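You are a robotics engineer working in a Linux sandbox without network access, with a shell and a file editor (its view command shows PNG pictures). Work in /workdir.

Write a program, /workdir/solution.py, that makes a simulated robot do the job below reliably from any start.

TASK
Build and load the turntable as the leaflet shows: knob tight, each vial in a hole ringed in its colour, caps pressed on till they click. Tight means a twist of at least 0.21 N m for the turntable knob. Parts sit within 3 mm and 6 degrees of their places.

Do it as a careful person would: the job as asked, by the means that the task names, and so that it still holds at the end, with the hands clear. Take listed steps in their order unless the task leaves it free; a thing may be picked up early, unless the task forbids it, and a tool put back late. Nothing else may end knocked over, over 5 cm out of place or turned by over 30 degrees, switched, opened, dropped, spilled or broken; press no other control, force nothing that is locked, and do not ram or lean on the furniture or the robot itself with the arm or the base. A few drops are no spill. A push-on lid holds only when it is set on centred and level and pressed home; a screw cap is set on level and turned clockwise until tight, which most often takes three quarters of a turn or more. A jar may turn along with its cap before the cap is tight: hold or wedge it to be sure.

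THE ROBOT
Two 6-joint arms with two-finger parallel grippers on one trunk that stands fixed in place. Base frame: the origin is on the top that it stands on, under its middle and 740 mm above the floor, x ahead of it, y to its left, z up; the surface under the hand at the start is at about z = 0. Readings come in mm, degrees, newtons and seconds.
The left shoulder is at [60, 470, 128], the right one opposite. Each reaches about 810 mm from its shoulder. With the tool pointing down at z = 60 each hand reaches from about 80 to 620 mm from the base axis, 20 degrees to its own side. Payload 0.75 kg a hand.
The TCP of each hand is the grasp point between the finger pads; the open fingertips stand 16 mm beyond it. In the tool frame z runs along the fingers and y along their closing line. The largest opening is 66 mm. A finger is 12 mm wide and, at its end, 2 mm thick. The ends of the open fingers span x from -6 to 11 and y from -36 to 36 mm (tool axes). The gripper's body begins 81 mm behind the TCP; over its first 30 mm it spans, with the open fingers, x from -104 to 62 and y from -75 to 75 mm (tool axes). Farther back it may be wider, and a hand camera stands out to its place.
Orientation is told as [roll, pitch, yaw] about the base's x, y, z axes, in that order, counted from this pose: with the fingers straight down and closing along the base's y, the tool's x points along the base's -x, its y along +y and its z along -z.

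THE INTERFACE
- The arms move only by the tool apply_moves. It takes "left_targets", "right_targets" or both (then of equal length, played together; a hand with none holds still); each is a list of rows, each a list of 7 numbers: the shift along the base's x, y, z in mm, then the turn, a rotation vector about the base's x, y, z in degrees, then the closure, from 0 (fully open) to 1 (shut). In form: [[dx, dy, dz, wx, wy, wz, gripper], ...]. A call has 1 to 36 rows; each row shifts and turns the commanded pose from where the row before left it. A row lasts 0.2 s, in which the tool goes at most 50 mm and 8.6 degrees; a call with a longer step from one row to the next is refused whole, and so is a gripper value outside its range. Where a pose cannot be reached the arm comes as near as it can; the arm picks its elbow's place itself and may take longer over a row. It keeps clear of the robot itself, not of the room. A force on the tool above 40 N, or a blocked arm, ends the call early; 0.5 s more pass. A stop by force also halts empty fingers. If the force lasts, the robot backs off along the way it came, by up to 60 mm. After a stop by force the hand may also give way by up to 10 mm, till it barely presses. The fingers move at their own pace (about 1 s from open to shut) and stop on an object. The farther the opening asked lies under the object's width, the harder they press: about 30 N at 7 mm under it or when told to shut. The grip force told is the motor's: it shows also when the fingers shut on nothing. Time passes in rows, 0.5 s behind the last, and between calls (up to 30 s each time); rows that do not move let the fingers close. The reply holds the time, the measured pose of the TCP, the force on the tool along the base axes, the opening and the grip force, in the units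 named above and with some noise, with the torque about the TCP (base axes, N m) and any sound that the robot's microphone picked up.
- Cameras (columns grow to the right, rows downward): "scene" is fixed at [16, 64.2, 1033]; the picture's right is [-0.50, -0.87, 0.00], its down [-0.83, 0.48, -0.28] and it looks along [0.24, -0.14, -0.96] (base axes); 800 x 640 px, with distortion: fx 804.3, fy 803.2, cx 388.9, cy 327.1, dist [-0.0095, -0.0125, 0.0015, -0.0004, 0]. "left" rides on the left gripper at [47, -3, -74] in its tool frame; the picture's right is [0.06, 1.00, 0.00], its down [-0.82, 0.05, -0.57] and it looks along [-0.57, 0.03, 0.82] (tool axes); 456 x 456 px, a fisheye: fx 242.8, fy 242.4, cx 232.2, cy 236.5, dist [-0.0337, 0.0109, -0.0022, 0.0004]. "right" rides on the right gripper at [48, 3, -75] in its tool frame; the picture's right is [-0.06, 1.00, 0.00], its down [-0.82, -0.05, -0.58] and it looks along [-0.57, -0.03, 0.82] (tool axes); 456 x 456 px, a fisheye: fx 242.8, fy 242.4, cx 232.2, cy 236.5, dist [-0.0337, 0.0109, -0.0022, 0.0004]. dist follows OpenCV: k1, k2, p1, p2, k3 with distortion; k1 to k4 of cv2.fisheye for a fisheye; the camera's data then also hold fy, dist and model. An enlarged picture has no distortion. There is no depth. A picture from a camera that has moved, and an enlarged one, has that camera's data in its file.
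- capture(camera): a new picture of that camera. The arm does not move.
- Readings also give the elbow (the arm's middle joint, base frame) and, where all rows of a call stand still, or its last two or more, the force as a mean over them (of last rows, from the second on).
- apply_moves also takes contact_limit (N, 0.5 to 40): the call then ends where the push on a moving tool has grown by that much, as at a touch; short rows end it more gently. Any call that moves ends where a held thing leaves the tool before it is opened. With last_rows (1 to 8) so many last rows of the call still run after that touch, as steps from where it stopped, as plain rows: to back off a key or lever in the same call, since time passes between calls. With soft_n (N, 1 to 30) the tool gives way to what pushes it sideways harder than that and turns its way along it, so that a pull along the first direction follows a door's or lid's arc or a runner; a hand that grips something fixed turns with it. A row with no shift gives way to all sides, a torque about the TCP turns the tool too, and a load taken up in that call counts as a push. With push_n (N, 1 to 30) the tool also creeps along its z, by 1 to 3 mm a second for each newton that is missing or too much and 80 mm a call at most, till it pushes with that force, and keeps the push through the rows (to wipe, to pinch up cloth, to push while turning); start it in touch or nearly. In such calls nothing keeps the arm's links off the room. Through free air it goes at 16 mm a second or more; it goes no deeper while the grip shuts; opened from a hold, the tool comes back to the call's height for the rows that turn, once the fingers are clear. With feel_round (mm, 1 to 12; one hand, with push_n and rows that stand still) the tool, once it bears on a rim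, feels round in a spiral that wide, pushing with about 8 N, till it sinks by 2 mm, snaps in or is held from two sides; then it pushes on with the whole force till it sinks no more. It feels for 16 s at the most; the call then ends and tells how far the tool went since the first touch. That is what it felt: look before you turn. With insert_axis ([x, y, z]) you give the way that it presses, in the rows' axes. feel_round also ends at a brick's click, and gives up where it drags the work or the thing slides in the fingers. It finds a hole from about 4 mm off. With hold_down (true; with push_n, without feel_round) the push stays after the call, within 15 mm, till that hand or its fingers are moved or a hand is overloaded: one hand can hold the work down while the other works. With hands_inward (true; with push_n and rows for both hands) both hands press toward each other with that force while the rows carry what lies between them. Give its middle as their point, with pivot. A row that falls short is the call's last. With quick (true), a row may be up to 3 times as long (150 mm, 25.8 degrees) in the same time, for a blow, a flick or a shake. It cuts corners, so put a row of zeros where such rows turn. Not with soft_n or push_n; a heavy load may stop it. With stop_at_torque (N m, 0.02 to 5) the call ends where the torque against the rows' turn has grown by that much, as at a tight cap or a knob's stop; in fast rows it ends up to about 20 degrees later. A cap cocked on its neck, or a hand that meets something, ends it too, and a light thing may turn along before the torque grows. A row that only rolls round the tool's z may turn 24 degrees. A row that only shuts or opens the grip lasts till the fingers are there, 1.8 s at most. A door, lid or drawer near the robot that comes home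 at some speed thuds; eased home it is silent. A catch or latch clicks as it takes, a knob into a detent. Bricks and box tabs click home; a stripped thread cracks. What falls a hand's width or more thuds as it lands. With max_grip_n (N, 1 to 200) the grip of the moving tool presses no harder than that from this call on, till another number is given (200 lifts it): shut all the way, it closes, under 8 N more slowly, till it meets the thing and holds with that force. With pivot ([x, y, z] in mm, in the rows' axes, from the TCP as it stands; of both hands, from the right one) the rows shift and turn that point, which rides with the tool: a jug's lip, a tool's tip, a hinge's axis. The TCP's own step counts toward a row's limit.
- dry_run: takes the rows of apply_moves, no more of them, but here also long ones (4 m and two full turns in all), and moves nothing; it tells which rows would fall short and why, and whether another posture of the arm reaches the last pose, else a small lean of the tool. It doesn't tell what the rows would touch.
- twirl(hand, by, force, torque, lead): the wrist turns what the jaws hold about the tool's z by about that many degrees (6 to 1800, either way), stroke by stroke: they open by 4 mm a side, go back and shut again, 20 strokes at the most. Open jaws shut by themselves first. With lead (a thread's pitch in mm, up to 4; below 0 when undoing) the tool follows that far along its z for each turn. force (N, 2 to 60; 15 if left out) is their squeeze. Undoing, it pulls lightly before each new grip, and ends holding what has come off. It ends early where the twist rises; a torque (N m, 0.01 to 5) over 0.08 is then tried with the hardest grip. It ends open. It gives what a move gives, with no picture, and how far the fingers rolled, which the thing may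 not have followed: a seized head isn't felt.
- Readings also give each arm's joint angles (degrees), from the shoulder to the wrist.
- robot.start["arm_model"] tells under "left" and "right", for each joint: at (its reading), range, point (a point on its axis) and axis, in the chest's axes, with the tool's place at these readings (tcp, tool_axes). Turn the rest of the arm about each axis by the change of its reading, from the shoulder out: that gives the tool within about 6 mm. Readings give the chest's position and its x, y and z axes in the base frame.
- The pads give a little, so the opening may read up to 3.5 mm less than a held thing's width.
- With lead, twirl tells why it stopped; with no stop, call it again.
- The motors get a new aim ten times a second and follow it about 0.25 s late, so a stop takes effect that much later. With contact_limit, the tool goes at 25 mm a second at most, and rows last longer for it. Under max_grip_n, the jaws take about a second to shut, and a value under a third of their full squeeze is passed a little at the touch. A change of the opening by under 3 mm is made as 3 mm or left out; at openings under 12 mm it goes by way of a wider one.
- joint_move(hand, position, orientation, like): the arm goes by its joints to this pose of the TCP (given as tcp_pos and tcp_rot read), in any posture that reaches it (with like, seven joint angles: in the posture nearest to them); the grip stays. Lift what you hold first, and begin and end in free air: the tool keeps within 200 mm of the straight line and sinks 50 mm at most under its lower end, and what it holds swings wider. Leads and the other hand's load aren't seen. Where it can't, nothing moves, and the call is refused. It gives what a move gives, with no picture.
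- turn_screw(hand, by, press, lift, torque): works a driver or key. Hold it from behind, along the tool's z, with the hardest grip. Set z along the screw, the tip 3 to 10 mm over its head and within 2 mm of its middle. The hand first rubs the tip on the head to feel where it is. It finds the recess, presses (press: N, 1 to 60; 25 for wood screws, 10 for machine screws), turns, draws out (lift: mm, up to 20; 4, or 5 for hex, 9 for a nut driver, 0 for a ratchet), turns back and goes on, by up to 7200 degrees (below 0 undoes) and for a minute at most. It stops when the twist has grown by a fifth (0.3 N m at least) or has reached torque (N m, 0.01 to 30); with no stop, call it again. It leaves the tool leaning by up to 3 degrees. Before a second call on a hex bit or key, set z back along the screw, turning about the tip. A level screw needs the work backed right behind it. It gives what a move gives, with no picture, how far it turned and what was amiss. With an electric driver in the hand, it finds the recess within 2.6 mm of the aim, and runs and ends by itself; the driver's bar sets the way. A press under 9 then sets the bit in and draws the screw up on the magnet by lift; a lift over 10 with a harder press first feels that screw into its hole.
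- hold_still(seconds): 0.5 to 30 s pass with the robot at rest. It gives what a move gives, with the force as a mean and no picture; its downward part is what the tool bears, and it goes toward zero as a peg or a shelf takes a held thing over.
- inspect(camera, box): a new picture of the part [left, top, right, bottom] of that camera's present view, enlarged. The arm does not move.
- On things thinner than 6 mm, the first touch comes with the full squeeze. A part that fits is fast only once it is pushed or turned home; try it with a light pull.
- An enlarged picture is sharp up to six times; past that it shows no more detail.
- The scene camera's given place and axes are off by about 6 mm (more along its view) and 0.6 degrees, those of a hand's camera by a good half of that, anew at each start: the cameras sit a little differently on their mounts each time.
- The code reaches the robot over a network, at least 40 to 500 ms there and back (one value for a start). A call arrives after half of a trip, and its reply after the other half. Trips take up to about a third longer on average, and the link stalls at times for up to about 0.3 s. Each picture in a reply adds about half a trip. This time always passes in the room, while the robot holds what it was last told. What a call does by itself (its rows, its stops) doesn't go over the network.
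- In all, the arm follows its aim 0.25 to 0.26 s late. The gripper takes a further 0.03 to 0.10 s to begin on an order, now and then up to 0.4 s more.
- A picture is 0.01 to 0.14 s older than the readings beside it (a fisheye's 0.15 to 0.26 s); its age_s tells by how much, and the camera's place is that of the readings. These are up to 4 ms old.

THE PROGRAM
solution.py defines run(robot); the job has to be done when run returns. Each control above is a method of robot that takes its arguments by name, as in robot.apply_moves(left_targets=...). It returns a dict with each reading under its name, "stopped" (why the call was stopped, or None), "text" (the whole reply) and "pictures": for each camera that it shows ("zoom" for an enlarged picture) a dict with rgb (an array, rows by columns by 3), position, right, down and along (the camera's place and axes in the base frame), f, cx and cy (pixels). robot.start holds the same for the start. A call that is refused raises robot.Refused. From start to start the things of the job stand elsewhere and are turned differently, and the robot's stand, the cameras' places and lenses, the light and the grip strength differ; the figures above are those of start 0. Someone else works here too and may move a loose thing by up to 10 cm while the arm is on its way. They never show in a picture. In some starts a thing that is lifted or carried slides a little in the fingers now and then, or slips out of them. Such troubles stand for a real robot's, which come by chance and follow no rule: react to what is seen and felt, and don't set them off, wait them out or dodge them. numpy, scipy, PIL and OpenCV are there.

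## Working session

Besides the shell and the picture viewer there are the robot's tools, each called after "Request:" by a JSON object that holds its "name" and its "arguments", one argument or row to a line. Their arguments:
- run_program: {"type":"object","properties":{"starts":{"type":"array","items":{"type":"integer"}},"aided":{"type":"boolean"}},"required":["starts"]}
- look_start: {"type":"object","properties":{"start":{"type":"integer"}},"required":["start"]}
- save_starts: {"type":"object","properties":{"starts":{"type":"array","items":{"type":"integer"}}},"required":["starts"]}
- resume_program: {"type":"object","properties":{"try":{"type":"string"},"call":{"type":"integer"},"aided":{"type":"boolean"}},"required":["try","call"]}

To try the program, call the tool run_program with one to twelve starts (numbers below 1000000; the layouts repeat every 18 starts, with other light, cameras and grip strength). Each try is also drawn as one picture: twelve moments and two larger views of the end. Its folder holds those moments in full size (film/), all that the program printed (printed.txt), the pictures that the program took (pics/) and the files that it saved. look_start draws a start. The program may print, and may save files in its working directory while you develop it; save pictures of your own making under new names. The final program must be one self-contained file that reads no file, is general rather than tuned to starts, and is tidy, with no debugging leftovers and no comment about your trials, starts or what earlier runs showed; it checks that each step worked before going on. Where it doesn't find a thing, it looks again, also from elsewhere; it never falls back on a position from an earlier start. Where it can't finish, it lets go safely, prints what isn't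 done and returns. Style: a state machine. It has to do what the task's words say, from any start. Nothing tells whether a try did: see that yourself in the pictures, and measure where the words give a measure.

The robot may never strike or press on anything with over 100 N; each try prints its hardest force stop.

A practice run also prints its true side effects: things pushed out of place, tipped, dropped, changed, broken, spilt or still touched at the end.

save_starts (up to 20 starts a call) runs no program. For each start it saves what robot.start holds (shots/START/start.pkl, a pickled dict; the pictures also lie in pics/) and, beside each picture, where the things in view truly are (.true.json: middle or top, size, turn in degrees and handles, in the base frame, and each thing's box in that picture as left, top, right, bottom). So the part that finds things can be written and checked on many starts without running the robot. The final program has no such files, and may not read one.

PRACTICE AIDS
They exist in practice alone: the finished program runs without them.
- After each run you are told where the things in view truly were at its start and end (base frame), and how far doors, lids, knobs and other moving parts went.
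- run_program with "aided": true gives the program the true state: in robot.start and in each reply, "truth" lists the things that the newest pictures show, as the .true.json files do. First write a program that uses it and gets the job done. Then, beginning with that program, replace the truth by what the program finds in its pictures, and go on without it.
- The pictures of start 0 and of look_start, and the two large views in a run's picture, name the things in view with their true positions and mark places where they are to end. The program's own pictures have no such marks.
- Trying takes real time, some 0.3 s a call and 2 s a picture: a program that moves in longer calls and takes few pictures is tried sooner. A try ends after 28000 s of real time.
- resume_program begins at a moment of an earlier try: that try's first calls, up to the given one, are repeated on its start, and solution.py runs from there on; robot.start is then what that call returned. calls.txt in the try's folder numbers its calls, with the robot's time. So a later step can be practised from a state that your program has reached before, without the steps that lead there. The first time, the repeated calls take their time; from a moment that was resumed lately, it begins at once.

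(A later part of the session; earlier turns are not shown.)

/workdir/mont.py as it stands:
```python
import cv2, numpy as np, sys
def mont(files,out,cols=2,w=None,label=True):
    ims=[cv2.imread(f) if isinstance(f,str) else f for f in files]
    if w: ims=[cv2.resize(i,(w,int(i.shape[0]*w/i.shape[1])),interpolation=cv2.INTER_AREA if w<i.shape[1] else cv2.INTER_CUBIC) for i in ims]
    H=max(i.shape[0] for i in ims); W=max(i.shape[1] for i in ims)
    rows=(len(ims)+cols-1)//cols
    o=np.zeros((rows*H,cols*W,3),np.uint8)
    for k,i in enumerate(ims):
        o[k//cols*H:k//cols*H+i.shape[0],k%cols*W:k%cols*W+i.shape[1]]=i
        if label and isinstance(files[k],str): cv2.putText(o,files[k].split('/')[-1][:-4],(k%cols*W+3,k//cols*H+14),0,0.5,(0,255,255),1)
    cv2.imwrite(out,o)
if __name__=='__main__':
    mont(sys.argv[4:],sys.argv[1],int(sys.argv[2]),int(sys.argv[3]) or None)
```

```bash
cd /workdir; grep -v examine runs/057_start95/dbg.txt | cut -c1-220 | awk -F'[][]' '$2>=560 && $2<=660'; cat dev/pics.py; cat dev/replay.py
```

```text
[562] turntable [-0.1 -0.3 -0.1] [ 0.2 -0.3 -0.0] 0.9 149
[565] hold [-0.0 -0.5  0.6] [0.2 0.5 0.0] 1.0 40
[565] turntable [-0.1  0.0 -0.1] [0.0 0.1 0.0] 0.93 147
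[565] align [-1.8  2.6] 1.94 14.69
[566] align [-0.6  0.3] 0.22 7.92
[567] align [ 0.8 -1.0] 0.38 3.5
[568] align [-0.1  0.7] 0.29 2.97
[569] align [-0.6 -0.5] 0.22 -0.44
[570] align [1.2 0.7] 0.75 10.22
[571] align [-2.1 -1.3] 0.46 8.2
[572] align [1.3 1.0] 0.48 1.78
[573] align [-0.8  0.1] 0.33 1.38
[574] entry [0.2 0.6 6.8]  [-1.0 -1.5  1.0]
[575] bear 4 [ 0.2  0.5 -0.9]  [-1.9 -2.4  3.3] 
[578] turntable [ 0.0 -0.1 -0.2] [-0.0  0.0  0.0] 0.93 145
[579] in place [ 0.3  0.3 -0.7] 1.0 40 0.44
[580] align [1.2 0.9] 1.33 12.59
[581] align [ 0.5 -1.0] 0.16 4.82
[582] align [0.5 1.1] 0.35 5.07
[583] align [-0.4 -0.4] 0.46 3.92
[584] press 4 [ 0.5  0.4 -0.2] [-2.3 -3.7  1.8]  
[585] press 17 [ 0.7  1.1 -2.0] [ 0.9  2.0 18.5] snap 
[589] turntable [-0.3  0.1  0.2] [ 0.0  0.1 -0.0] 0.9 149
[590] in place [ 0.5 -0.2 -0.0] 0.98 40 0.48
[590] == cap in hole 5 right 0.0 0.04 [111.4  -5.3  -0.0]
[593] locate cap [-0.3  0.5 -0.4] 1.0 40
[596] settle [-0.2  0.4 -0.1]
[597] gripped 19.2 25.1
[600] turntable [ 0.4 -0.8 -0.3] [-0.1 -0.3  0.0] 0.88 164
[603] hold [-0.3 -0.4 -0.1] [0.1 1.1 0.0] 1.0 40
[603] turntable [-0.2  0.2  0.2] [0.0 0.0 0.0] 0.88 159
[603] align [-0.7  2.0] 2.55 14.44
[604] align [ 0.7 -0.1] 0.39 7.25
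[605] align [-0.5  0.2] 0.11 2.55
[606] entry [-0.8  0.1  7.3]  [ 0.1 -0.7  0.3]
[607] bear 4 [-0.5 -0.1 -1.0]  [-1.4 -0.9  4.2] 
[610] turntable [-0.1 -0.1 -0.1] [-0.0 -0.0 -0.0] 0.9 155
[611] in place [-0.7 -0.1 -0.6] 1.0 40 0.73
[612] align [1.4 1.0] 0.86 14.8
[613] align [-0.5 -0.0] 0.57 3.22
[614] press 4 [1.2 1.2 1.1] [ 0.3 -0.5  1.8]  
[615] press 17 [ 1.1  1.7 -1.8] [ 1.6  2.7 17.5] snap 
[619] turntable [ 0.1  0.0 -0.0] [ 0.0  0.0 -0.0] 0.88 164
[620] in place [-0.1 -0.5 -0.0] 1.0 40 0.53
[620] == cap in hole 6 right 0.0 0.01 [ 147.0 -230.0   -0.0]
[623] locate cap [-0.1  0.4 -0.1] 1.0 40
[626] settle [ 1.4 -0.1  0.2]
[627] settle [-0.0  0.3 -0.0]
[628] gripped 19.2 25.2
[631] turntable [ 0.7 -1.0 -0.4] [ 0.0 -0.0  0.1] 0.85 143
[634] hold [-0.5 -0.5  0.5] [0.3 1.5 0.0] 1.0 40
[634] turntable [ 0.1  0.1 -0.0] [ 0.0 -0.0 -0.0] 0.91 140
[634] align [0.6 0.8] 3.53 15.84
[635] align [-1.4  1.0] 0.43 7.38
[636] align [ 1.1 -0.3] 0.11 5.51
[637] align [-0.3  0.9] 0.36 2.71
[638] align [0.9 0.3] 0.06 2.77
[639] align [ 0.1 -1.0] 0.44 2.33
[640] align [-0.9  0.6] 0.47 2.21
[641] align [1.6 0.7] 0.13 1.77
[642] align [-0.1  1.3] 0.47 1.94
[643] align [-0.8 -2.1] 0.81 2.03
[645] entry [-1.7  0.7 10.0]  [-2.6 -4.6 -0.2]
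[646] bear 4 [-6.6  3.8  6.7]  [-0.2 -0.4  6.1] 
[647] bear 8 [-7.3  3.7  0.5] stopped in row 4: it sank and bears again, or is held from two sides [1.5 1.8 5.1] 
[650] turntable [-0.5  0.0 -0.1] [-0.0 -0.0  0.0] 0.88 161
[651] in place [ 1.9 -2.2 -0.4] 0.35 40 2.97
[651] TROUBLE the cap in hole 6 is not in its place   
[651] state recover
[653] state resume
[656] turntable [0.0 2.0 1.9] [0.1 0.3 1.0] 0.9 154
[658] turntable [-0.4 -0.4  0.6] [-0.2  0.1  0.1] 0.71 96
[659] in place [-2.5 -0.8 -0.2] 0.3 40 2.65
[659] TROUBLE the cap in hole 6 is not in its place   
[659] state recover
# pics.py cols width RUN:call,call ... -> v/a.png
from replay import *
ims=[]
for a in sys.argv[3:]:
    r,c=a.split(':'); f=Fake(rundir(r))
    for n in map(int,c.split(',')):
        i=max(k for k in f.pic if k<n); im=cv2.imread(f.pic[i]); im=np.clip(im*(150/np.percentile(im,80)),0,255).astype(np.uint8); cv2.putText(im,'%s %d'%(r,i+1),(4,20),0,.7,(0,255,255),2); ims.append(im)
mont(ims,'../v/a.png',int(sys.argv[1]),int(sys.argv[2]))
"""replay logged replies through the current code: replay(run_dir, extra_files, hook)"""
import glob,pickle,sys,os,cv2,numpy as np
sys.path.insert(0,'/workdir')
from mont import mont
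class Done(BaseException): pass
class Fake:
    class Refused(Exception): pass
    def __init__(s,d):
        s.d=d; s.start,s.log=pickle.load(open(d+'/calls.pkl','rb')); s.i=0; s.stop=10**9
        s.pics=sorted((f for f in glob.glob(d+'/pics/*.png') if not os.path.basename(f).startswith('000_')),key=lambda f:int(os.path.basename(f).split('_')[0]))
        s.pic={}; k=len(s.pics)-sum(isinstance(r,dict) and bool(r['pictures']) for n,kw,r in s.log)
        for i,(n,kw,r) in enumerate(s.log):
            if isinstance(r,dict) and r['pictures']: s.pic[i]=s.pics[k]; k+=1
    def reply(s,i):
        r=s.log[i][2]
        if isinstance(r,str): raise s.Refused(r)
        r=dict(r); r['pictures']={k:dict(p,rgb=cv2.imread(s.pic[i])[...,::-1].copy()) for k,p in r['pictures'].items()}
        return r
    def __getattr__(s,n):
        def g(**k):
            if s.i>=min(len(s.log),s.stop): raise Done
            if s.log[s.i][0]!=n: print('DIVERGED at',s.i,n,s.log[s.i][0]); raise Done
            s.i+=1; return s.reply(s.i-1)
        return g
def rundir(n): return sorted(glob.glob('/workdir/runs/*%s'%n))[-1]
def module(files=(),frozen=None):
    G={'__name__':'sol'}; import types; m=types.ModuleType('sol'); sys.modules['sol']=m; G=m.__dict__
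    for f in ([frozen] if frozen else sorted(glob.glob('/workdir/src/[a-y]_*.py'))+list(files)+['/workdir/dev/harness.py']): exec(compile(open(f).read(),f,'exec'),G)
    G['_Proxy'].echo=True
    return m
def play(m,d,stop=10**9,echo=False):
    f=Fake(d); f.stop=stop; m._Proxy.log.clear(); m._DBG.clear()
    if not echo: m.dbg=lambda *a:None
    try: m.run(f)
    except Done: pass
    return f
def truth(d):
    s=int(d.split('start')[-1])%18; T={}
    for f in glob.glob('/workdir/shots/%d/pics/*.true.json'%s):
        import json; j=json.load(open(f)); j=j if isinstance(j,list) else j.get('things',j)
        for t in j: T[(t['name'],tuple(t['centre']))]=t
    return T
def snap(m,run,name):
    f=Fake(rundir(run)); u=m._U(open(sorted(glob.glob(f.d+'/snap/%s*.pkl'%name))[0],'rb')); u.robot=m._Proxy(f); return u.load()
```

```bash
cd /workdir; grep examine runs/057_start95/dbg.txt | cut -c1-200 | awk -F'[][]' '($2>=668 && $2<=678) || ($2>=875 && $2<=883)|| ($2>=1099 && $2<=1106)'; cd dev; python3 pics.py 4 400 057_start95:634,650,651,670,672,675,676,882
```

```text
[672] examine cap [308.8  -0.7  53.0] 2 0.78 100 [314.0  -0.3  44.3] 0.0
[676] examine cap [314.0  -0.3  50.4] 2 0.47 100 [313.8   1.2  43.7] -0.0
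[875] examine cap [524.7 169.2   9.0] 1 0.26 76 [533.5 169.3  -0.0] 129.55
[878] examine cap [314.4   4.4  53.0] 2 0.83 100 [314.1   1.9  45.3] -0.0
[882] examine cap [314.1   1.9  50.4] 2 0.39 100 [314.1   0.7  43.6] -0.0
[1101] examine cap [309.7   1.2  53.0] 2 0.85 100 [313.7   0.1  44.9] -0.0
[1105] examine cap [313.7   0.1  50.4] 2 0.45 100 [313.6   1.0  43.8] -0.0
```

View /workdir/v/a.png

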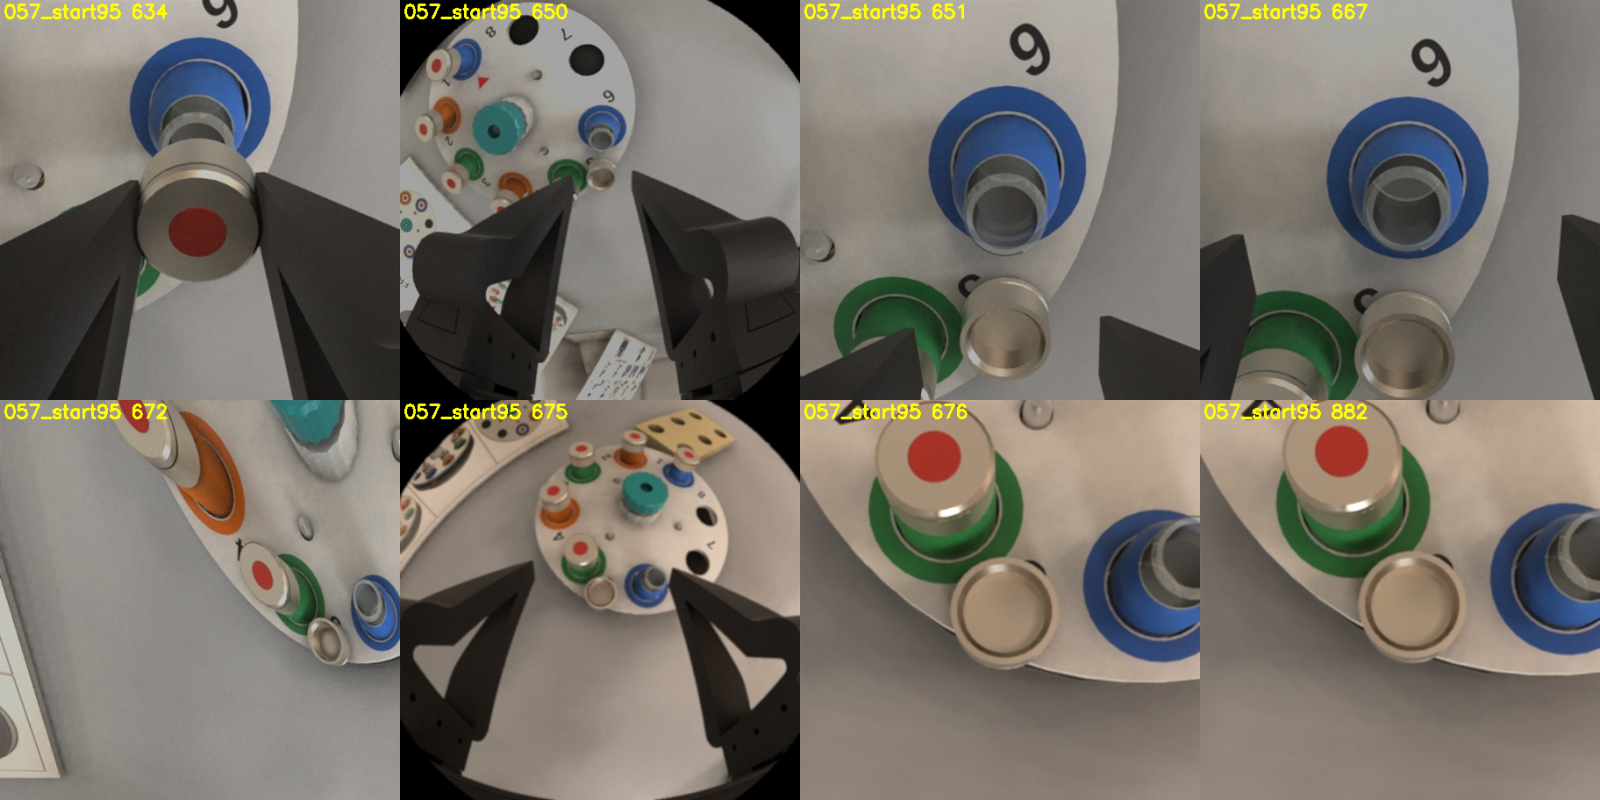

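```bash
cd /workdir; cat src/b_vision.py
```

```text
# ---------------------------------------------------------------- pictures

# Corners of one finger in the tool frame, y counted outward from its pad.
FINGER = np.array([[7.9, 0, 16], [7.9, 1.5, 16], [-2.4, 0, 16], [-2.4, 1.5, 16], [21, 0, -36], [21, 19, -36],
                   [-13, 0, -55], [-13, 22, -55], [29, 0, -45], [29, 22, -45], [29, 0, -66], [29, 24, -66]])


class View:
    """A picture, white-balanced, with the pose of its camera."""

    def __init__(self, picture):
        self.camera = self.told = Pose(picture['position'], nearest_rotation(
            np.array([picture['right'], picture['down'], picture['along']], float).T))
        self.focal = np.array([picture['f'], picture.get('fy', picture['f'])], float)
        self.middle = np.array([picture['cx'], picture['cy']], float)
        self.model, self.dist = picture.get('model'), picture.get('dist')
        image = cv2.GaussianBlur(np.asarray(picture['rgb'], np.float32), (0, 0), .7)
        self.size = np.array(image.shape[1::-1])
        self.clear = np.ones(image.shape[:2], np.uint8)
        self.clear[[0, 1, -2, -1]] = self.clear[:, [0, 1, -2, -1]] = 0
        if self.model == 'fisheye':
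            pixels = np.dstack(np.meshgrid(*map(np.arange, self.size)))
            self.clear[norm((pixels - self.middle) / self.focal) > 1.02] = 0
        sample = image[::3, ::3].reshape(-1, 3)
        sample = sample[sample.mean(1) > .5 * np.percentile(sample.mean(1), 90)] + 1
        gain = np.ones(3, np.float32)
        for spread in (.45, .25, .15):
            colour = sample * gain
            grey = sample[np.ptp(colour, axis=1) < spread * colour.max(1)]
            if len(grey) > 200:
                gain = 1 / np.median(grey / grey.mean(1, keepdims=True), axis=0)
        self.gain, self.image, self.level = gain, image * gain, np.median(sample)

    @cached_property
    def edginess(self):
        return cv2.GaussianBlur(np.float32(steepness(self.image, 1.2).clip(0, .04)), (0, 0), 1)

    def copy(self):
        twin = copy(self)
        twin.clear = self.clear.copy()
        return twin

    def balance(self, gain):
        self.gain, self.image = gain, self.image * (gain / self.gain)

    def pixel(self, points):
        x = self.camera.inv(points)
        if self.model == 'fisheye':
            radius = norm(x[..., :2]) + 1e-9
            angle = np.arctan2(radius, x[..., 2])
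            plane = x[..., :2] * (angle * np.polyval([*self.dist[::-1], 1], angle ** 2) / radius)[..., None]
        else:
            plane = x[..., :2] / np.maximum(x[..., 2:], 1e-3)
            if self.model == 'radial':
                square = (plane ** 2).sum(-1, keepdims=True).clip(0, 1)
                plane = plane * (1 + square * (self.dist[0] + square * self.dist[1]))
        return np.clip(plane * self.focal + self.middle, -9000, 9000)

    def ray(self, pixel):
        plane = (np.asarray(pixel, float) - self.middle) / self.focal
        if self.model == 'fisheye':
            angle = radius = norm(plane) + 1e-9
            for _ in range(5):
                angle = radius / np.polyval([*self.dist[::-1], 1], angle ** 2)
            plane = plane * (np.tan(angle) / radius)[..., None]
        x = np.concatenate([plane, np.ones_like(plane[..., :1])], -1)
        return x / norm(x)[..., None] @ self.camera.R.T

    def ground(self, pixel, z):
        """Where the sight line through a pixel meets the level z."""
        ray = self.ray(pixel)
        return self.camera.p + ray * ((z - self.camera.p[2]) / np.minimum(ray[..., 2], -1e-3))[..., None]

    def scale(self, point):
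        """Pixels per mm at a point."""
        step = np.cross(point - self.camera.p, self.camera.R[:, 1])
        return norm(self.pixel(point + step / norm(step)) - self.pixel(point))

    def sample(self, pixels, image=None):
        image = self.image if image is None else image
        grid = np.asarray(pixels, np.float32)
        values = cv2.remap(image, grid.reshape(-1, grid.shape[-2], 2), None, cv2.INTER_LINEAR)
        return values.reshape(grid.shape[:-1] + image.shape[2:])

    def shows(self, points):
        return self.sample(self.pixel(np.atleast_2d(points)), self.clear) > 0

    def silhouette(self, points):
        """Mask of the convex body that the points span."""
        points = np.asarray(points, float)
        if self.model == 'fisheye' and len(points) < 20:
            share = np.linspace(0, 1, 6)[:, None, None, None]
            points = (points[:, None] * share + points[None] * (1 - share)).reshape(-1, 3)
        points = points[self.camera.inv(points)[:, 2] > 3]
        mask = np.zeros_like(self.clear)
        if len(points) > 2:
            cv2.fillConvexPoly(mask, cv2.convexHull(np.int32(self.pixel(points) * 8)), 1, shift=3)
        return mask

    def hide(self, points, margin=2):
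        kernel = np.ones((2 * margin + 1,) * 2, np.uint8)
        self.clear[cv2.dilate(self.silhouette(points), kernel) > 0] = 0

    def hide_fingers(self, tool, gap):
        for side in (-1, 1):
            corners = tool((FINGER + [0, gap / 2, 0]) * [1, side, 1])
            self.hide(corners[:8])
            self.hide(corners[4:])
        self.hide(tool([[x, y, z] for x in (-100, 0) for y in (-75, 75) for z in (-72, -80)]))

    def chart(self, middle, half, step, z):
        """The picture laid out on the level z (rows along x): colours, mask, points."""
        span = np.arange(-half, half + step / 2, step)
        points = flat(middle, z) + np.stack(np.broadcast_arrays(span[:, None], span[None], 0.0), -1)
        pixels = self.pixel(points)
        return self.sample(pixels), self.sample(pixels, self.clear) > 0, points


def hue_and_saturation(colours):
    colours = np.asarray(colours, np.float32)
    hue = cv2.cvtColor(colours.reshape(-1, 1, 3), cv2.COLOR_RGB2HSV)[:, 0, 0].reshape(colours.shape[:-1])
    return (hue + 60) % 360 - 60, np.ptp(colours, axis=-1) / (colours.max(-1) + 25)


def has_colour(colours, name, least=.22):
    hue, saturation = hue_and_saturation(colours)
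    return (hue >= HUES[name][0]) & (hue < HUES[name][1]) & (saturation > least)


# ---------------------------------------------------------------- shapes
# A shape maps the camera's place (in the part's frame) to rows of edge samples:
# point, tangent, direction in which the tint falls off, tint.

def edges(points, tangents, outward, tint):
    return np.hstack(np.broadcast_arrays(points, tangents, outward, np.array(TINT[tint], float)))


def circle(radius, z, tint, angles, middle=(0, 0, 0)):
    return edges(polar(radius, angles, z) + flat(middle), polar(1, angles + np.pi / 2), polar(1, angles), tint)


def facing(eye, width, count):
    """Angles of an arc that faces the eye."""
    return np.arctan2(eye[1], eye[0]) + np.linspace(-width, width, count)


def flanks(radius, low, high, tint, eye, count=10):
    """The two straight edges of a cylinder's outline."""
    if norm(eye[:2]) < 1.3 * radius:
        return np.zeros((0, 12))
    angles = np.repeat(facing(eye, np.arccos(radius / norm(eye[:2])), 2), count)
    heights = np.tile(np.linspace(low, high, count), 2)
    return edges(polar(radius, angles, heights), UP, polar(1, angles), tint)


def outline(profile, tint, eye, count):
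    """The curved edges of the outline of a convex turned body; profile: (radius, z), from the top down."""
    corners = np.array([(0, profile[0][1]), *profile, (0, profile[-1][1])], float)
    normals = np.diff(corners, axis=0)[:, ::-1] * [-1, 1]
    normals /= norm(normals)[:, None]
    sight = np.c_[polar(1, around(count)) @ eye, np.full(count, eye[2])]
    shown = ((sight[:, None] - corners[1:]) * normals).sum(2) > 0
    index, face = np.nonzero(shown[:, :-1] != shown[:, 1:])
    angles, (radius, z), (out, up) = around(count)[index], corners[face + 1].T, (normals[face] + normals[face + 1]).T
    return edges(polar(radius, angles, z), polar(1, angles + np.pi / 2), polar(out, angles, up), tint)


def end_circle(radius, z, tint, eye, count):
    """A circle on the top of a part, or under its foot (z = 0), if the eye sees that end."""
    shown = (eye[2] - z if z else -eye[2]) > .15 * norm(eye)
    return circle(radius, z, tint, around(count))[:count * shown]


def arrow(start, end, half_width):
    corners = np.array([[start[0], -half_width, start[1]], [end, 0, start[1]], [start[0], half_width, start[1]]])
    rows = []
    for a, b in zip(corners, np.roll(corners, -1, 0)):
        along = (b - a) / norm(b - a)
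        rows.append(edges(a + np.linspace(.25, .75, 6)[:, None] * (b - a), along, np.cross(along, UP), 'red'))
    return np.vstack(rows)


def base_rim(eye):
    return outline([(80.2, BASE_TOP), (81.75, BASE_TOP - 1.6), (81.75, BASE_TOP - 6.4)], 'dark', eye, 128)


def base_shape(eye):
    rim = base_rim(eye)
    rim[:, :2] *= np.tile([1.0028, .9995, .9984, .9995], 32)[:, None]       # the rim has 32 corners
    return np.vstack([rim, arrow((72.0, BASE_TOP), 80.3, 6.0)])


def plate_shape(colours, mounted=False):
    """The arrow, the rings and the blank holes; over the dark base, only the near edge of a hole shows well."""
    def shape(eye):
        rows = [arrow((34.0, PLATE_THICK), 42.0, 6.0)]
        for index, colour in enumerate(colours):
            middle = hole_place(index)
            angles = facing(eye - middle, 1.3, 14) if mounted and not colour else around(32)
            rows.append(circle(RING_R if colour else HOLE_R, PLATE_THICK, colour or 'dark', angles, middle))
        return np.vstack(rows)
    return shape


def spacer_shape(eye):
    return np.vstack([outline([(7, 16), (7, 0)], 'spacer', eye, 48), flanks(7, 2, 14, 'spacer', eye, 8),
                      end_circle(3.5, 16, 'dark', eye, 24), end_circle(3.5, 0, 'dark', eye, 24)])


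def knob_shape(eye):
    return np.vstack([outline([(15.3, 16), (15.75, 15.2), (15.75, 5)], 'knob', eye, 40),
                      end_circle(4.3, 16, 'dark', eye, 40), end_circle(9, 0, 'plain', eye, 40)])


def cap_shape(eye):
    return circle(4.55, HEIGHT['cap'], 'red', around(40))


def vial_shape(colour):
    def shape(eye):
        low, high = around(48)[polar(1, around(48)) @ eye > 10.25], facing(eye, 1.2, 16)
        return np.vstack([edges(polar(10.25, low, 13.5), polar(1, low + np.pi / 2), -UP, colour),
                          edges(polar(7.7, high, 36), polar(1, high + np.pi / 2), polar(-.6, high, 1), colour),
                          flanks(10.3, 15, 30, colour, eye)])
    return shape


def corner_shape(side):
    """A lower corner of the leaflet; side: 1 for the left one, -1 for the right."""
    run, slope = np.linspace(8, 170, 28)[:, None], np.array([np.cos(LEAFLET_SLOPE), 0, np.sin(LEAFLET_SLOPE)])
    rows = np.vstack([edges(run * [0, -side, 0], EYE[1], -slope, 'light'),
                      edges(run * slope, slope, side * EYE[1], 'light')])
    return lambda eye: rows


SHAPES = dict(spacer=spacer_shape, knob=knob_shape, cap=cap_shape, **{c: vial_shape(c) for c in VIALS})


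def whole_shape(kind, eye):
    """All the edges of a small part, also the faint ones, from any side."""
    if kind == 'cap':
        ends = ((4.55, 12.7, 'red'), (9.3, 12.7, 'plain'), (10.15, 0, 'plain'), (8.9, 0, 'plain'))
        arc = facing(eye, 1.0, 16 * (norm(eye[:2]) > abs(eye[2])))
        groove = [edges(polar(10.15, arc, GROOVE + .3 * side), polar(1, arc + np.pi / 2), -side * UP, 'light')
                  for side in (-1, 1)]
        return np.vstack([outline([(9.3, 12.7), (10.15, 12), (10.15, 0)], 'plain', eye, 32), *groove,
                          flanks(10.15, 2, 10, 'plain', eye, 6)] + [end_circle(*end, eye, 28) for end in ends])
    if kind == 'knob':
        boss, side_on = outline([(9, 4), (9, 0)], 'knob', eye, 40), int(norm(eye[:2]) > 3 * abs(eye[2]))
        return np.vstack([outline([(15.2, 16), (16.1, 15), (16.1, 5.1), (15.2, 4.1)], 'knob', eye, 40),
                          flanks(16.1, 6, 14, 'knob', eye, 6), end_circle(4.3, 16, 'dark', eye, 40),
                          end_circle(9, 0, 'plain', eye, 40)]
                         + [boss[boss[:, 2] < 1], flanks(9, .7, 2.5, 'knob', eye, 5)] * side_on)
    glass = [flanks(10, 3, 11, 'plain', eye, 6), flanks(7.3, 38, 44, 'plain', eye, 6)]
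    return np.vstack([SHAPES[kind](eye)] + glass * (kind in VIALS))


def resting_shape(kind, posture):
    pose = resting(kind, posture)

    def shape(eye):
        points, tangents, outward, tints = np.hsplit(whole_shape(kind, pose.inv(eye)), 4)
        return np.hstack([pose(points), tangents @ pose.R.T, outward @ pose.R.T, tints])
    return shape


def body(kind, pose, low=0.0, high=None, radius=None):
    """Points on the two rims of a part, or of a slice of it."""
    heights = np.array([[low], [HEIGHT[kind] if high is None else high]])
    return pose(polar(radius or RADIUS[kind], around(16), heights).reshape(-1, 3))


# ---------------------------------------------------------------- fitting

@dataclass
class Fit:
    pose: Pose
    share: float        # of the edge samples in view, the share that found its edge
    count: int          # edge samples in view
    firmness: np.ndarray = None     # inverse covariance of the pose's shifts and turns


def find_edges(view, rows, pose, reach):
    """For each edge sample: the pixel of the best edge near it, its normal, seen?, found?"""
    points = pose(rows[:, :3])
    pixels = view.pixel(points)
    along = view.pixel(points + .05 * rows[:, 3:6] @ pose.R.T) - pixels
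    outward = view.pixel(points + .05 * rows[:, 6:9] @ pose.R.T) - pixels
    along /= norm(along)[:, None] + 1e-12
    normals = along[:, ::-1] * [1, -1]
    normals *= np.where((normals * outward).sum(1) < 0, -1, 1)[:, None]
    steps = np.arange(-np.ceil(reach) - 1.5, np.ceil(reach) + 1.6, .5)
    line = pixels[:, None] + steps[:, None] * normals[:, None]
    colours = sum(view.sample(line + k * along[:, None]) for k in (-1, 0, 1)) / 3
    clear = view.sample(line, view.clear) > 0
    change = colours[:, :-4] - colours[:, 4:]
    tinted = np.where(rows[:, 9:].any(1)[:, None], 4 * (change * rows[:, None, 9:]).sum(2), np.inf)
    fall = np.minimum(.58 * norm(change), tinted) * (clear[:, :-4] & clear[:, 4:])
    steps = steps[2:-2]
    best = (fall * np.exp(-.4 * (steps / reach) ** 2))[:, 1:-1].argmax(1) + 1
    index = np.arange(len(rows))
    before, peak, after = (fall[index, best + k] for k in (-1, 0, 1))
    offset = steps[best] + .5 * np.clip(.5 * (before - after) / np.minimum(before - 2 * peak + after, -1e-6), -1, 1)
    seen = clear[:, clear.shape[1] // 2]
    brightness = colours[index, best + 2].max(1)
    found = seen & (peak > .045 * brightness + 2.5) & (peak >= .98 * np.maximum(before, after))
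    return pixels + offset[:, None] * normals, normals, seen, found


def fit_shape(view, shape, guess, spread, reach, axes=EYE):
    """Fit a shape to the edges in a view.

    spread: how far the pose may lie from the guess (3 shifts, 3 turns in degrees, along
    `axes`).  reach: how far (mm) from the guess the first search for edges goes.
    """
    weight = 1 / (np.array(spread, float) * [1, 1, 1, DEG, DEG, DEG]) ** 2
    scale = view.scale(guess.p)
    finest = max(1.5, .5 * scale)
    reaches = [finest] * 2
    while reaches[0] < reach * scale:
        reaches.insert(0, reaches[0] * 1.5)
    pose = guess
    for reach in reaches:
        rows = shape(pose.inv(view.camera.p))
        targets, normals, seen, found = find_edges(view, rows, pose, reach)
        if found.sum() < 6:
            return Fit(pose, 0.0, int(seen.sum()))
        for width in (.6, .4, .3):
            points = pose(rows[found, :3])
            pixels = view.pixel(points)
            miss = ((targets[found] - pixels) * normals[found]).sum(1)
            slope = np.stack([((view.pixel(points + .01 * axis) - pixels) * normals[found]).sum(1) / .01
                              for axis in EYE], 1)
            jacobian = np.hstack([slope @ axes, np.cross(points - pose.p, slope) @ axes])
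            trust = 1 / (1 + (miss / (width * reach)) ** 2) ** 2 / (.4 * reach) ** 2
            drift = np.r_[(pose.p - guess.p) @ axes, rot_vector(pose.R @ guess.R.T) @ axes]
            step = np.linalg.solve(jacobian.T * trust @ jacobian + np.diag(weight),
                                   jacobian.T @ (trust * miss) - weight * drift)
            pose = Pose(pose.p + axes @ step[:3], rot(axes @ step[3:]) @ pose.R)
    share = (np.abs(miss) < .6 * finest).sum() / max(seen.sum(), 1)
    return Fit(pose, share, int(seen.sum()), jacobian.T * trust @ jacobian)


# ---------------------------------------------------------------- finding the two discs

def disc_peaks(values, mask, step, inner, outer, count=3):
    """Chart cells where the mean of the values in one ring most exceeds that in another."""
    span = np.arange(-int(outer[1] / step), int(outer[1] / step) + 1) * step
    distance = np.hypot(span[:, None], span[None])
    mask = mask.astype(np.float32)
    means, shares = [], []
    for low, high in (inner, outer):
        kernel = ((distance >= low) & (distance < high)).astype(np.float32)
        total, share = (cv2.filter2D(a, -1, kernel / kernel.sum(), borderType=cv2.BORDER_CONSTANT)
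                        for a in (values.astype(np.float32) * mask, mask))
        means.append(total / (share + 1e-3))
        shares.append(share)
    score = (means[0] - means[1]) * (shares[0] > .6) * (shares[1] > .45)
    for _ in range(count):
        cell = np.unravel_index(score.argmax(), score.shape)
        if score[cell] <= 0:
            return
        yield cell
        cv2.circle(score, (int(cell[1]), int(cell[0])), int(25 / step), 0, -1)


def arrow_angle(view, pose, radius, z):
    """Direction of the red arrow on a disc, in the disc's frame; None if none shows."""
    angles = around(360)
    points = pose(polar(radius + np.array([[-1.5], [0], [1.5]]), angles, z))
    red = (has_colour(view.sample(view.pixel(points)), 'red', .3) & view.shows(points)).sum(0)
    near = sum(np.roll(red, k) for k in range(-5, 6))
    if near.max() < 6:
        return None
    peak = angles[near.argmax()]
    offsets = wrap(angles - peak)
    return peak + np.average(offsets, weights=red * (np.abs(offsets) < 12 * DEG))


def search_base(view, middle, half, slack):
    """The base anywhere within `half` of a point; slack: the camera's doubt in degrees."""
    colours, mask, points = view.chart(middle, half + 100, 3.0, BASE_TOP)
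    dark = -np.log(colours.max(2) + 20)
    for cell in disc_peaks(dark, mask, 3.0, (50, 78), (88, 104)):
        spread = [20, 20, 3 * slack, slack, slack, .01]
        fit = fit_shape(view, base_rim, Pose(flat(points[cell])), spread, 14)
        angle = arrow_angle(view, fit.pose, 75, BASE_TOP) if fit.share > .7 and fit.count > 65 else None
        if angle is not None:
            fit = fit_shape(view, base_shape, fit.pose @ Pose(R=rot_z(angle)), [20, 20, 20, 9, 9, 5], 1.5)
            if fit.share > .7:
                return fit
    return None


def ring_colours(view, pose):
    """The colour of the ring round each of the eight holes (None for none), or None if unsure."""
    names = []
    for index in range(8):
        points = pose(hole_place(index) + polar(14, around(24)))
        colours = view.sample(view.pixel(points))[view.shows(points)]
        if len(colours) < 8:
            return None
        votes = {name: has_colour(colours, name, .16).mean() for name in VIALS}
        best = max(votes, key=votes.get)
        names.append(best if votes[best] > .4 else None)
    return names


def search_plate(view, middle, half, slack, z=0.0, colours=None):
    """The plate anywhere within `half` of a point: (fit, ring colours) or None."""
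    chart, mask, points = view.chart(middle, half + 100, 2.0, z + PLATE_THICK)
    tinted = sum(has_colour(chart, name) for name in VIALS)
    rings = np.array([hole_place(index) + polar(14, around(10)) for index in range(8)]).reshape(-1, 3)
    turns = np.array([rings @ rot_z(angle).T for angle in around(72)[:9]])
    shifts = np.array(list(itertools.product(np.arange(-9, 10, 3.0), np.arange(-9, 10, 3.0), [0])))
    vivid = cv2.GaussianBlur(np.float32(sum(has_colour(view.image, name) for name in VIALS)), (0, 0), 1)
    spread = [20, 20, 3 * slack, slack, slack, 10]
    for cell in disc_peaks(tinted, mask, 2.0, (46, 78), (84, 100)):
        places = flat(points[cell], z) + shifts
        score = view.sample(view.pixel(places[:, None, None] + turns), vivid).mean(2)
        place, turn = np.unravel_index(score.argmax(), score.shape)
        pose = Pose(places[place], rot_z(turn * 5 * DEG))
        for reach in (9, 5, 2.5)[slack < 9:]:
            names = ring_colours(view, pose)
            if names and sum(map(bool, names)) > 3:
                pose = fit_shape(view, lambda eye: plate_shape(names)(eye)[18:], pose, spread, reach).pose
        angle = arrow_angle(view, pose, 37, PLATE_THICK)
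        if angle is None:
            continue
        pose = pose @ Pose(R=rot_z(round(angle / (np.pi / 4)) * np.pi / 4))
        names = colours or ring_colours(view, pose)
        if names and sorted(filter(None, names)) == sorted(VIALS * 2):
            fit = fit_shape(view, plate_shape(names), pose, [20, 20, 20, 9, 9, 5], 2.5)
            if fit.share > .6 and fit.count > 130:
                return fit, names
    return None


# ---------------------------------------------------------------- finding everything else

def search_leaflet(view, base):
    """The middle of the leaflet's lower edge, x pointing behind it: the nearest long straight edge.

    A stretch where no edge shows counts against a place, unless it is out of view or behind a dark arm.
    """
    depth, width = np.arange(96, 350, 2.0), np.arange(-480, 481, 5.0)
    grid = np.stack(np.broadcast_arrays(depth[:, None], width[None], 0.0), -1)
    brightness, found = view.image.mean(2), []
    lit = cv2.erode(view.clear & (brightness > .55 * view.level), np.ones((3, 3)))
    for angle in np.radians(np.arange(-20, 20.1, .5)):
        frame = Pose(flat(base), rot_z(angle))
        pixels = view.pixel(frame(grid))
        grey, clear = np.log(view.sample(pixels, brightness) + 10), view.sample(pixels, lit)
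        seen = clear[2:] * clear[:-2]
        step = cv2.blur((grey[2:] - grey[:-2]) * seen, (3, 1))
        votes = [np.float32(seen * np.where(sign * step > .035, 1, -.5)) for sign in (1, -1)]
        support = np.max([cv2.blur(v, (85, 1), borderType=cv2.BORDER_CONSTANT) for v in votes], 0) * (abs(width) < 280)
        found.append((np.sort(support.max(1))[-4:].sum(), frame, support))
    _, frame, support = max(found, key=lambda entry: entry[0])
    rows = np.flatnonzero(support.max(1) > max(.2, .6 * support.max()))
    if not len(rows):
        return None
    row = rows[0] + support[rows[0]:rows[0] + 3].max(1).argmax()
    return frame @ Pose([depth[row + 1], width[support[row] > support[row].max() - .01].mean(), 0])


def fit_corner(view, leaflet, side):
    """The leaflet's pose as one of its corners tells it, or None where that is not near the guess."""
    half = Pose([0, side * LEAFLET_HALF, 0])
    fit = leaflet and fit_shape(view, corner_shape(side), leaflet @ half, [15, 20, .5, .01, 1.5, 2], 20)
    return fit.pose.levelled(0) @ half.inv if fit and fit.share > .8 and fit.count > 30 else None


# The coloured piece of each small part: colour, from z, to z, radius.
MARKS = dict(spacer=('spacer', 0, 16, 7), knob=('knob', 3, 16, 15.5), cap=('red', 12.7, 12.7, 4.55),
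             **{colour: (colour, 12, 29, 10.25) for colour in VIALS})


def blobs(mask):
    """The convex masks of the patches in a mask, with their middles."""
    for contour in cv2.findContours(mask, cv2.RETR_EXTERNAL, cv2.CHAIN_APPROX_SIMPLE)[0]:
        hull = cv2.convexHull(contour)
        moments = cv2.moments(hull)
        if moments['m00'] >= 8:
            middle = np.array([moments['m10'], moments['m01']]) / moments['m00']
            yield cv2.fillConvexPoly(np.zeros_like(mask), hull, 1), middle


def colour_mask(view, colour):
    return np.uint8(has_colour(view.image, colour, .26)) & view.clear


def steepness(image, blur):
    """The relative change of a picture's colour per pixel."""
    return norm(norm(np.stack(np.gradient(np.log(cv2.GaussianBlur(image, (0, 0), blur) + 20), axis=(0, 1)), -1)))


def grey_mask(view, size):
    """Where sharp edges of things that are neither coloured nor dark lie close together, wider than `size` pixels."""
    slope = steepness(view.image, .8)
    other = (hue_and_saturation(view.image)[1] > .3) | (view.image.max(2) < .4 * view.level) | (view.clear == 0)
    sharp = np.uint8(slope > max(.055, 4 * np.median(slope))) & ~cv2.dilate(np.uint8(other), np.ones((7, 7)))
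    brush = cv2.getStructuringElement(cv2.MORPH_ELLIPSE, (size, size))
    return cv2.morphologyEx(cv2.morphologyEx(sharp, cv2.MORPH_CLOSE, brush), cv2.MORPH_OPEN, brush)


def search_parts(view, kind):
    """Parts of one kind that stand upright on the bare table: (pose, likeness)."""
    colour, low, high, radius = MARKS[kind]
    for patch, middle in blobs(colour_mask(view, colour)):
        pose = Pose(flat(view.ground(middle, (low + high) / 2)))
        if view.scale(pose.p) < .6 or view.ray(middle)[2] > -.25:
            continue
        model = view.silhouette(body(kind, pose, low, high, radius))
        overlap = (patch & model).sum() / max((patch | model).sum(), 1)
        if overlap < .4 or patch.sum() > 1.35 * model.sum() or (model & view.clear).sum() < .97 * model.sum():
            continue
        fit = fit_shape(view, SHAPES[kind], pose, [5, 5, .1, .01, .01, .01], 3)
        whole = view.silhouette(body(kind, fit.pose))
        border = cv2.dilate(whole, np.ones((13, 13))) - cv2.dilate(whole, np.ones((7, 7)))
        colours = view.image[(border & view.clear) > 0]
        bare = (hue_and_saturation(colours)[1] < .16) & (colours.max(1) > .5 * view.level)
        if fit.share > .35 and len(bare) and bare.mean() > .55:
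            yield fit.pose, (overlap + fit.share) / 2 * bare.mean()


def search_hints(view, kind):
    """The pixels of patches that may be a part of one kind, however it lies."""
    colour, low, high, radius = MARKS[kind]
    sizes = [(colour_mask(view, colour), radius * max(2 * radius, high - low) * 2)]
    for mask, area in sizes + [(grey_mask(view, size), 330) for size in (13, 9) if kind == 'cap']:
        for patch, middle in blobs(mask):
            scale = view.scale(view.ground(middle, 10))
            if scale > .7 and view.ray(middle)[2] < -.45 and .3 < patch.sum() / scale ** 2 / area < 2.6:
                yield middle


def fit_resting(view, kind, posture, spot):
    """Fit a part that rests some millimetres from a spot."""
    shape, spread = resting_shape(kind, posture), [5, 5, .8, .01, .01, 15 if posture == LYING else .01]
    shifts = np.array(list(itertools.product(range(-9, 10), range(-9, 10), [0])))
    points = spot(shape(spot.inv(view.camera.p))[:, :3])
    shift = shifts[view.sample(view.pixel(points + shifts[:, None]), view.edginess).mean(1).argmax()]
    return max(fit_shape(view, shape, spot, spread, 4), fit_shape(view, shape, spot.shifted(shift), spread, 1.2),
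               key=lambda fit: fit.share)


def recognise(view, kind, point, level):
    """How the part that shows at a point rests on a level: (fit of the spot under it, posture)."""
    ways = [(UPRIGHT, 0)] + [(INVERTED, 0)] * (kind != 'spacer')
    ways += [(LYING, yaw) for yaw in around(20)[:10 if kind == 'spacer' else 20]]
    fits = []
    for posture, yaw in ways:
        spot = flat(view.ground(view.pixel(point), level + middle_height(kind, posture)), level)
        fits.append((fit_resting(view, kind, posture, Pose(spot, rot_z(yaw))), posture))
    return max(fits, key=lambda entry: entry[0].share * min(1, entry[0].count / 40))


def search_wood(view):
    """Points under the vial rack, or under anything else that is large and wooden: in its outline at foot and top."""
    inside = 1
    for z in (0.0, RACK_TOP):
        colours, mask, points = view.chart(view.camera.p, 240, 4.0, z)
        wood = cv2.morphologyEx(np.uint8(has_colour(colours, 'spacer') & mask), cv2.MORPH_CLOSE, np.ones((3, 3)))
        contours = [cv2.convexHull(c) for c in cv2.findContours(wood, cv2.RETR_EXTERNAL, cv2.CHAIN_APPROX_SIMPLE)[0]
                    if cv2.contourArea(c) > 130]
        inside &= cv2.drawContours(np.zeros_like(wood), contours, -1, 1, -1)
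    return points[cv2.erode(inside, np.ones((3, 3))) > 0]
```

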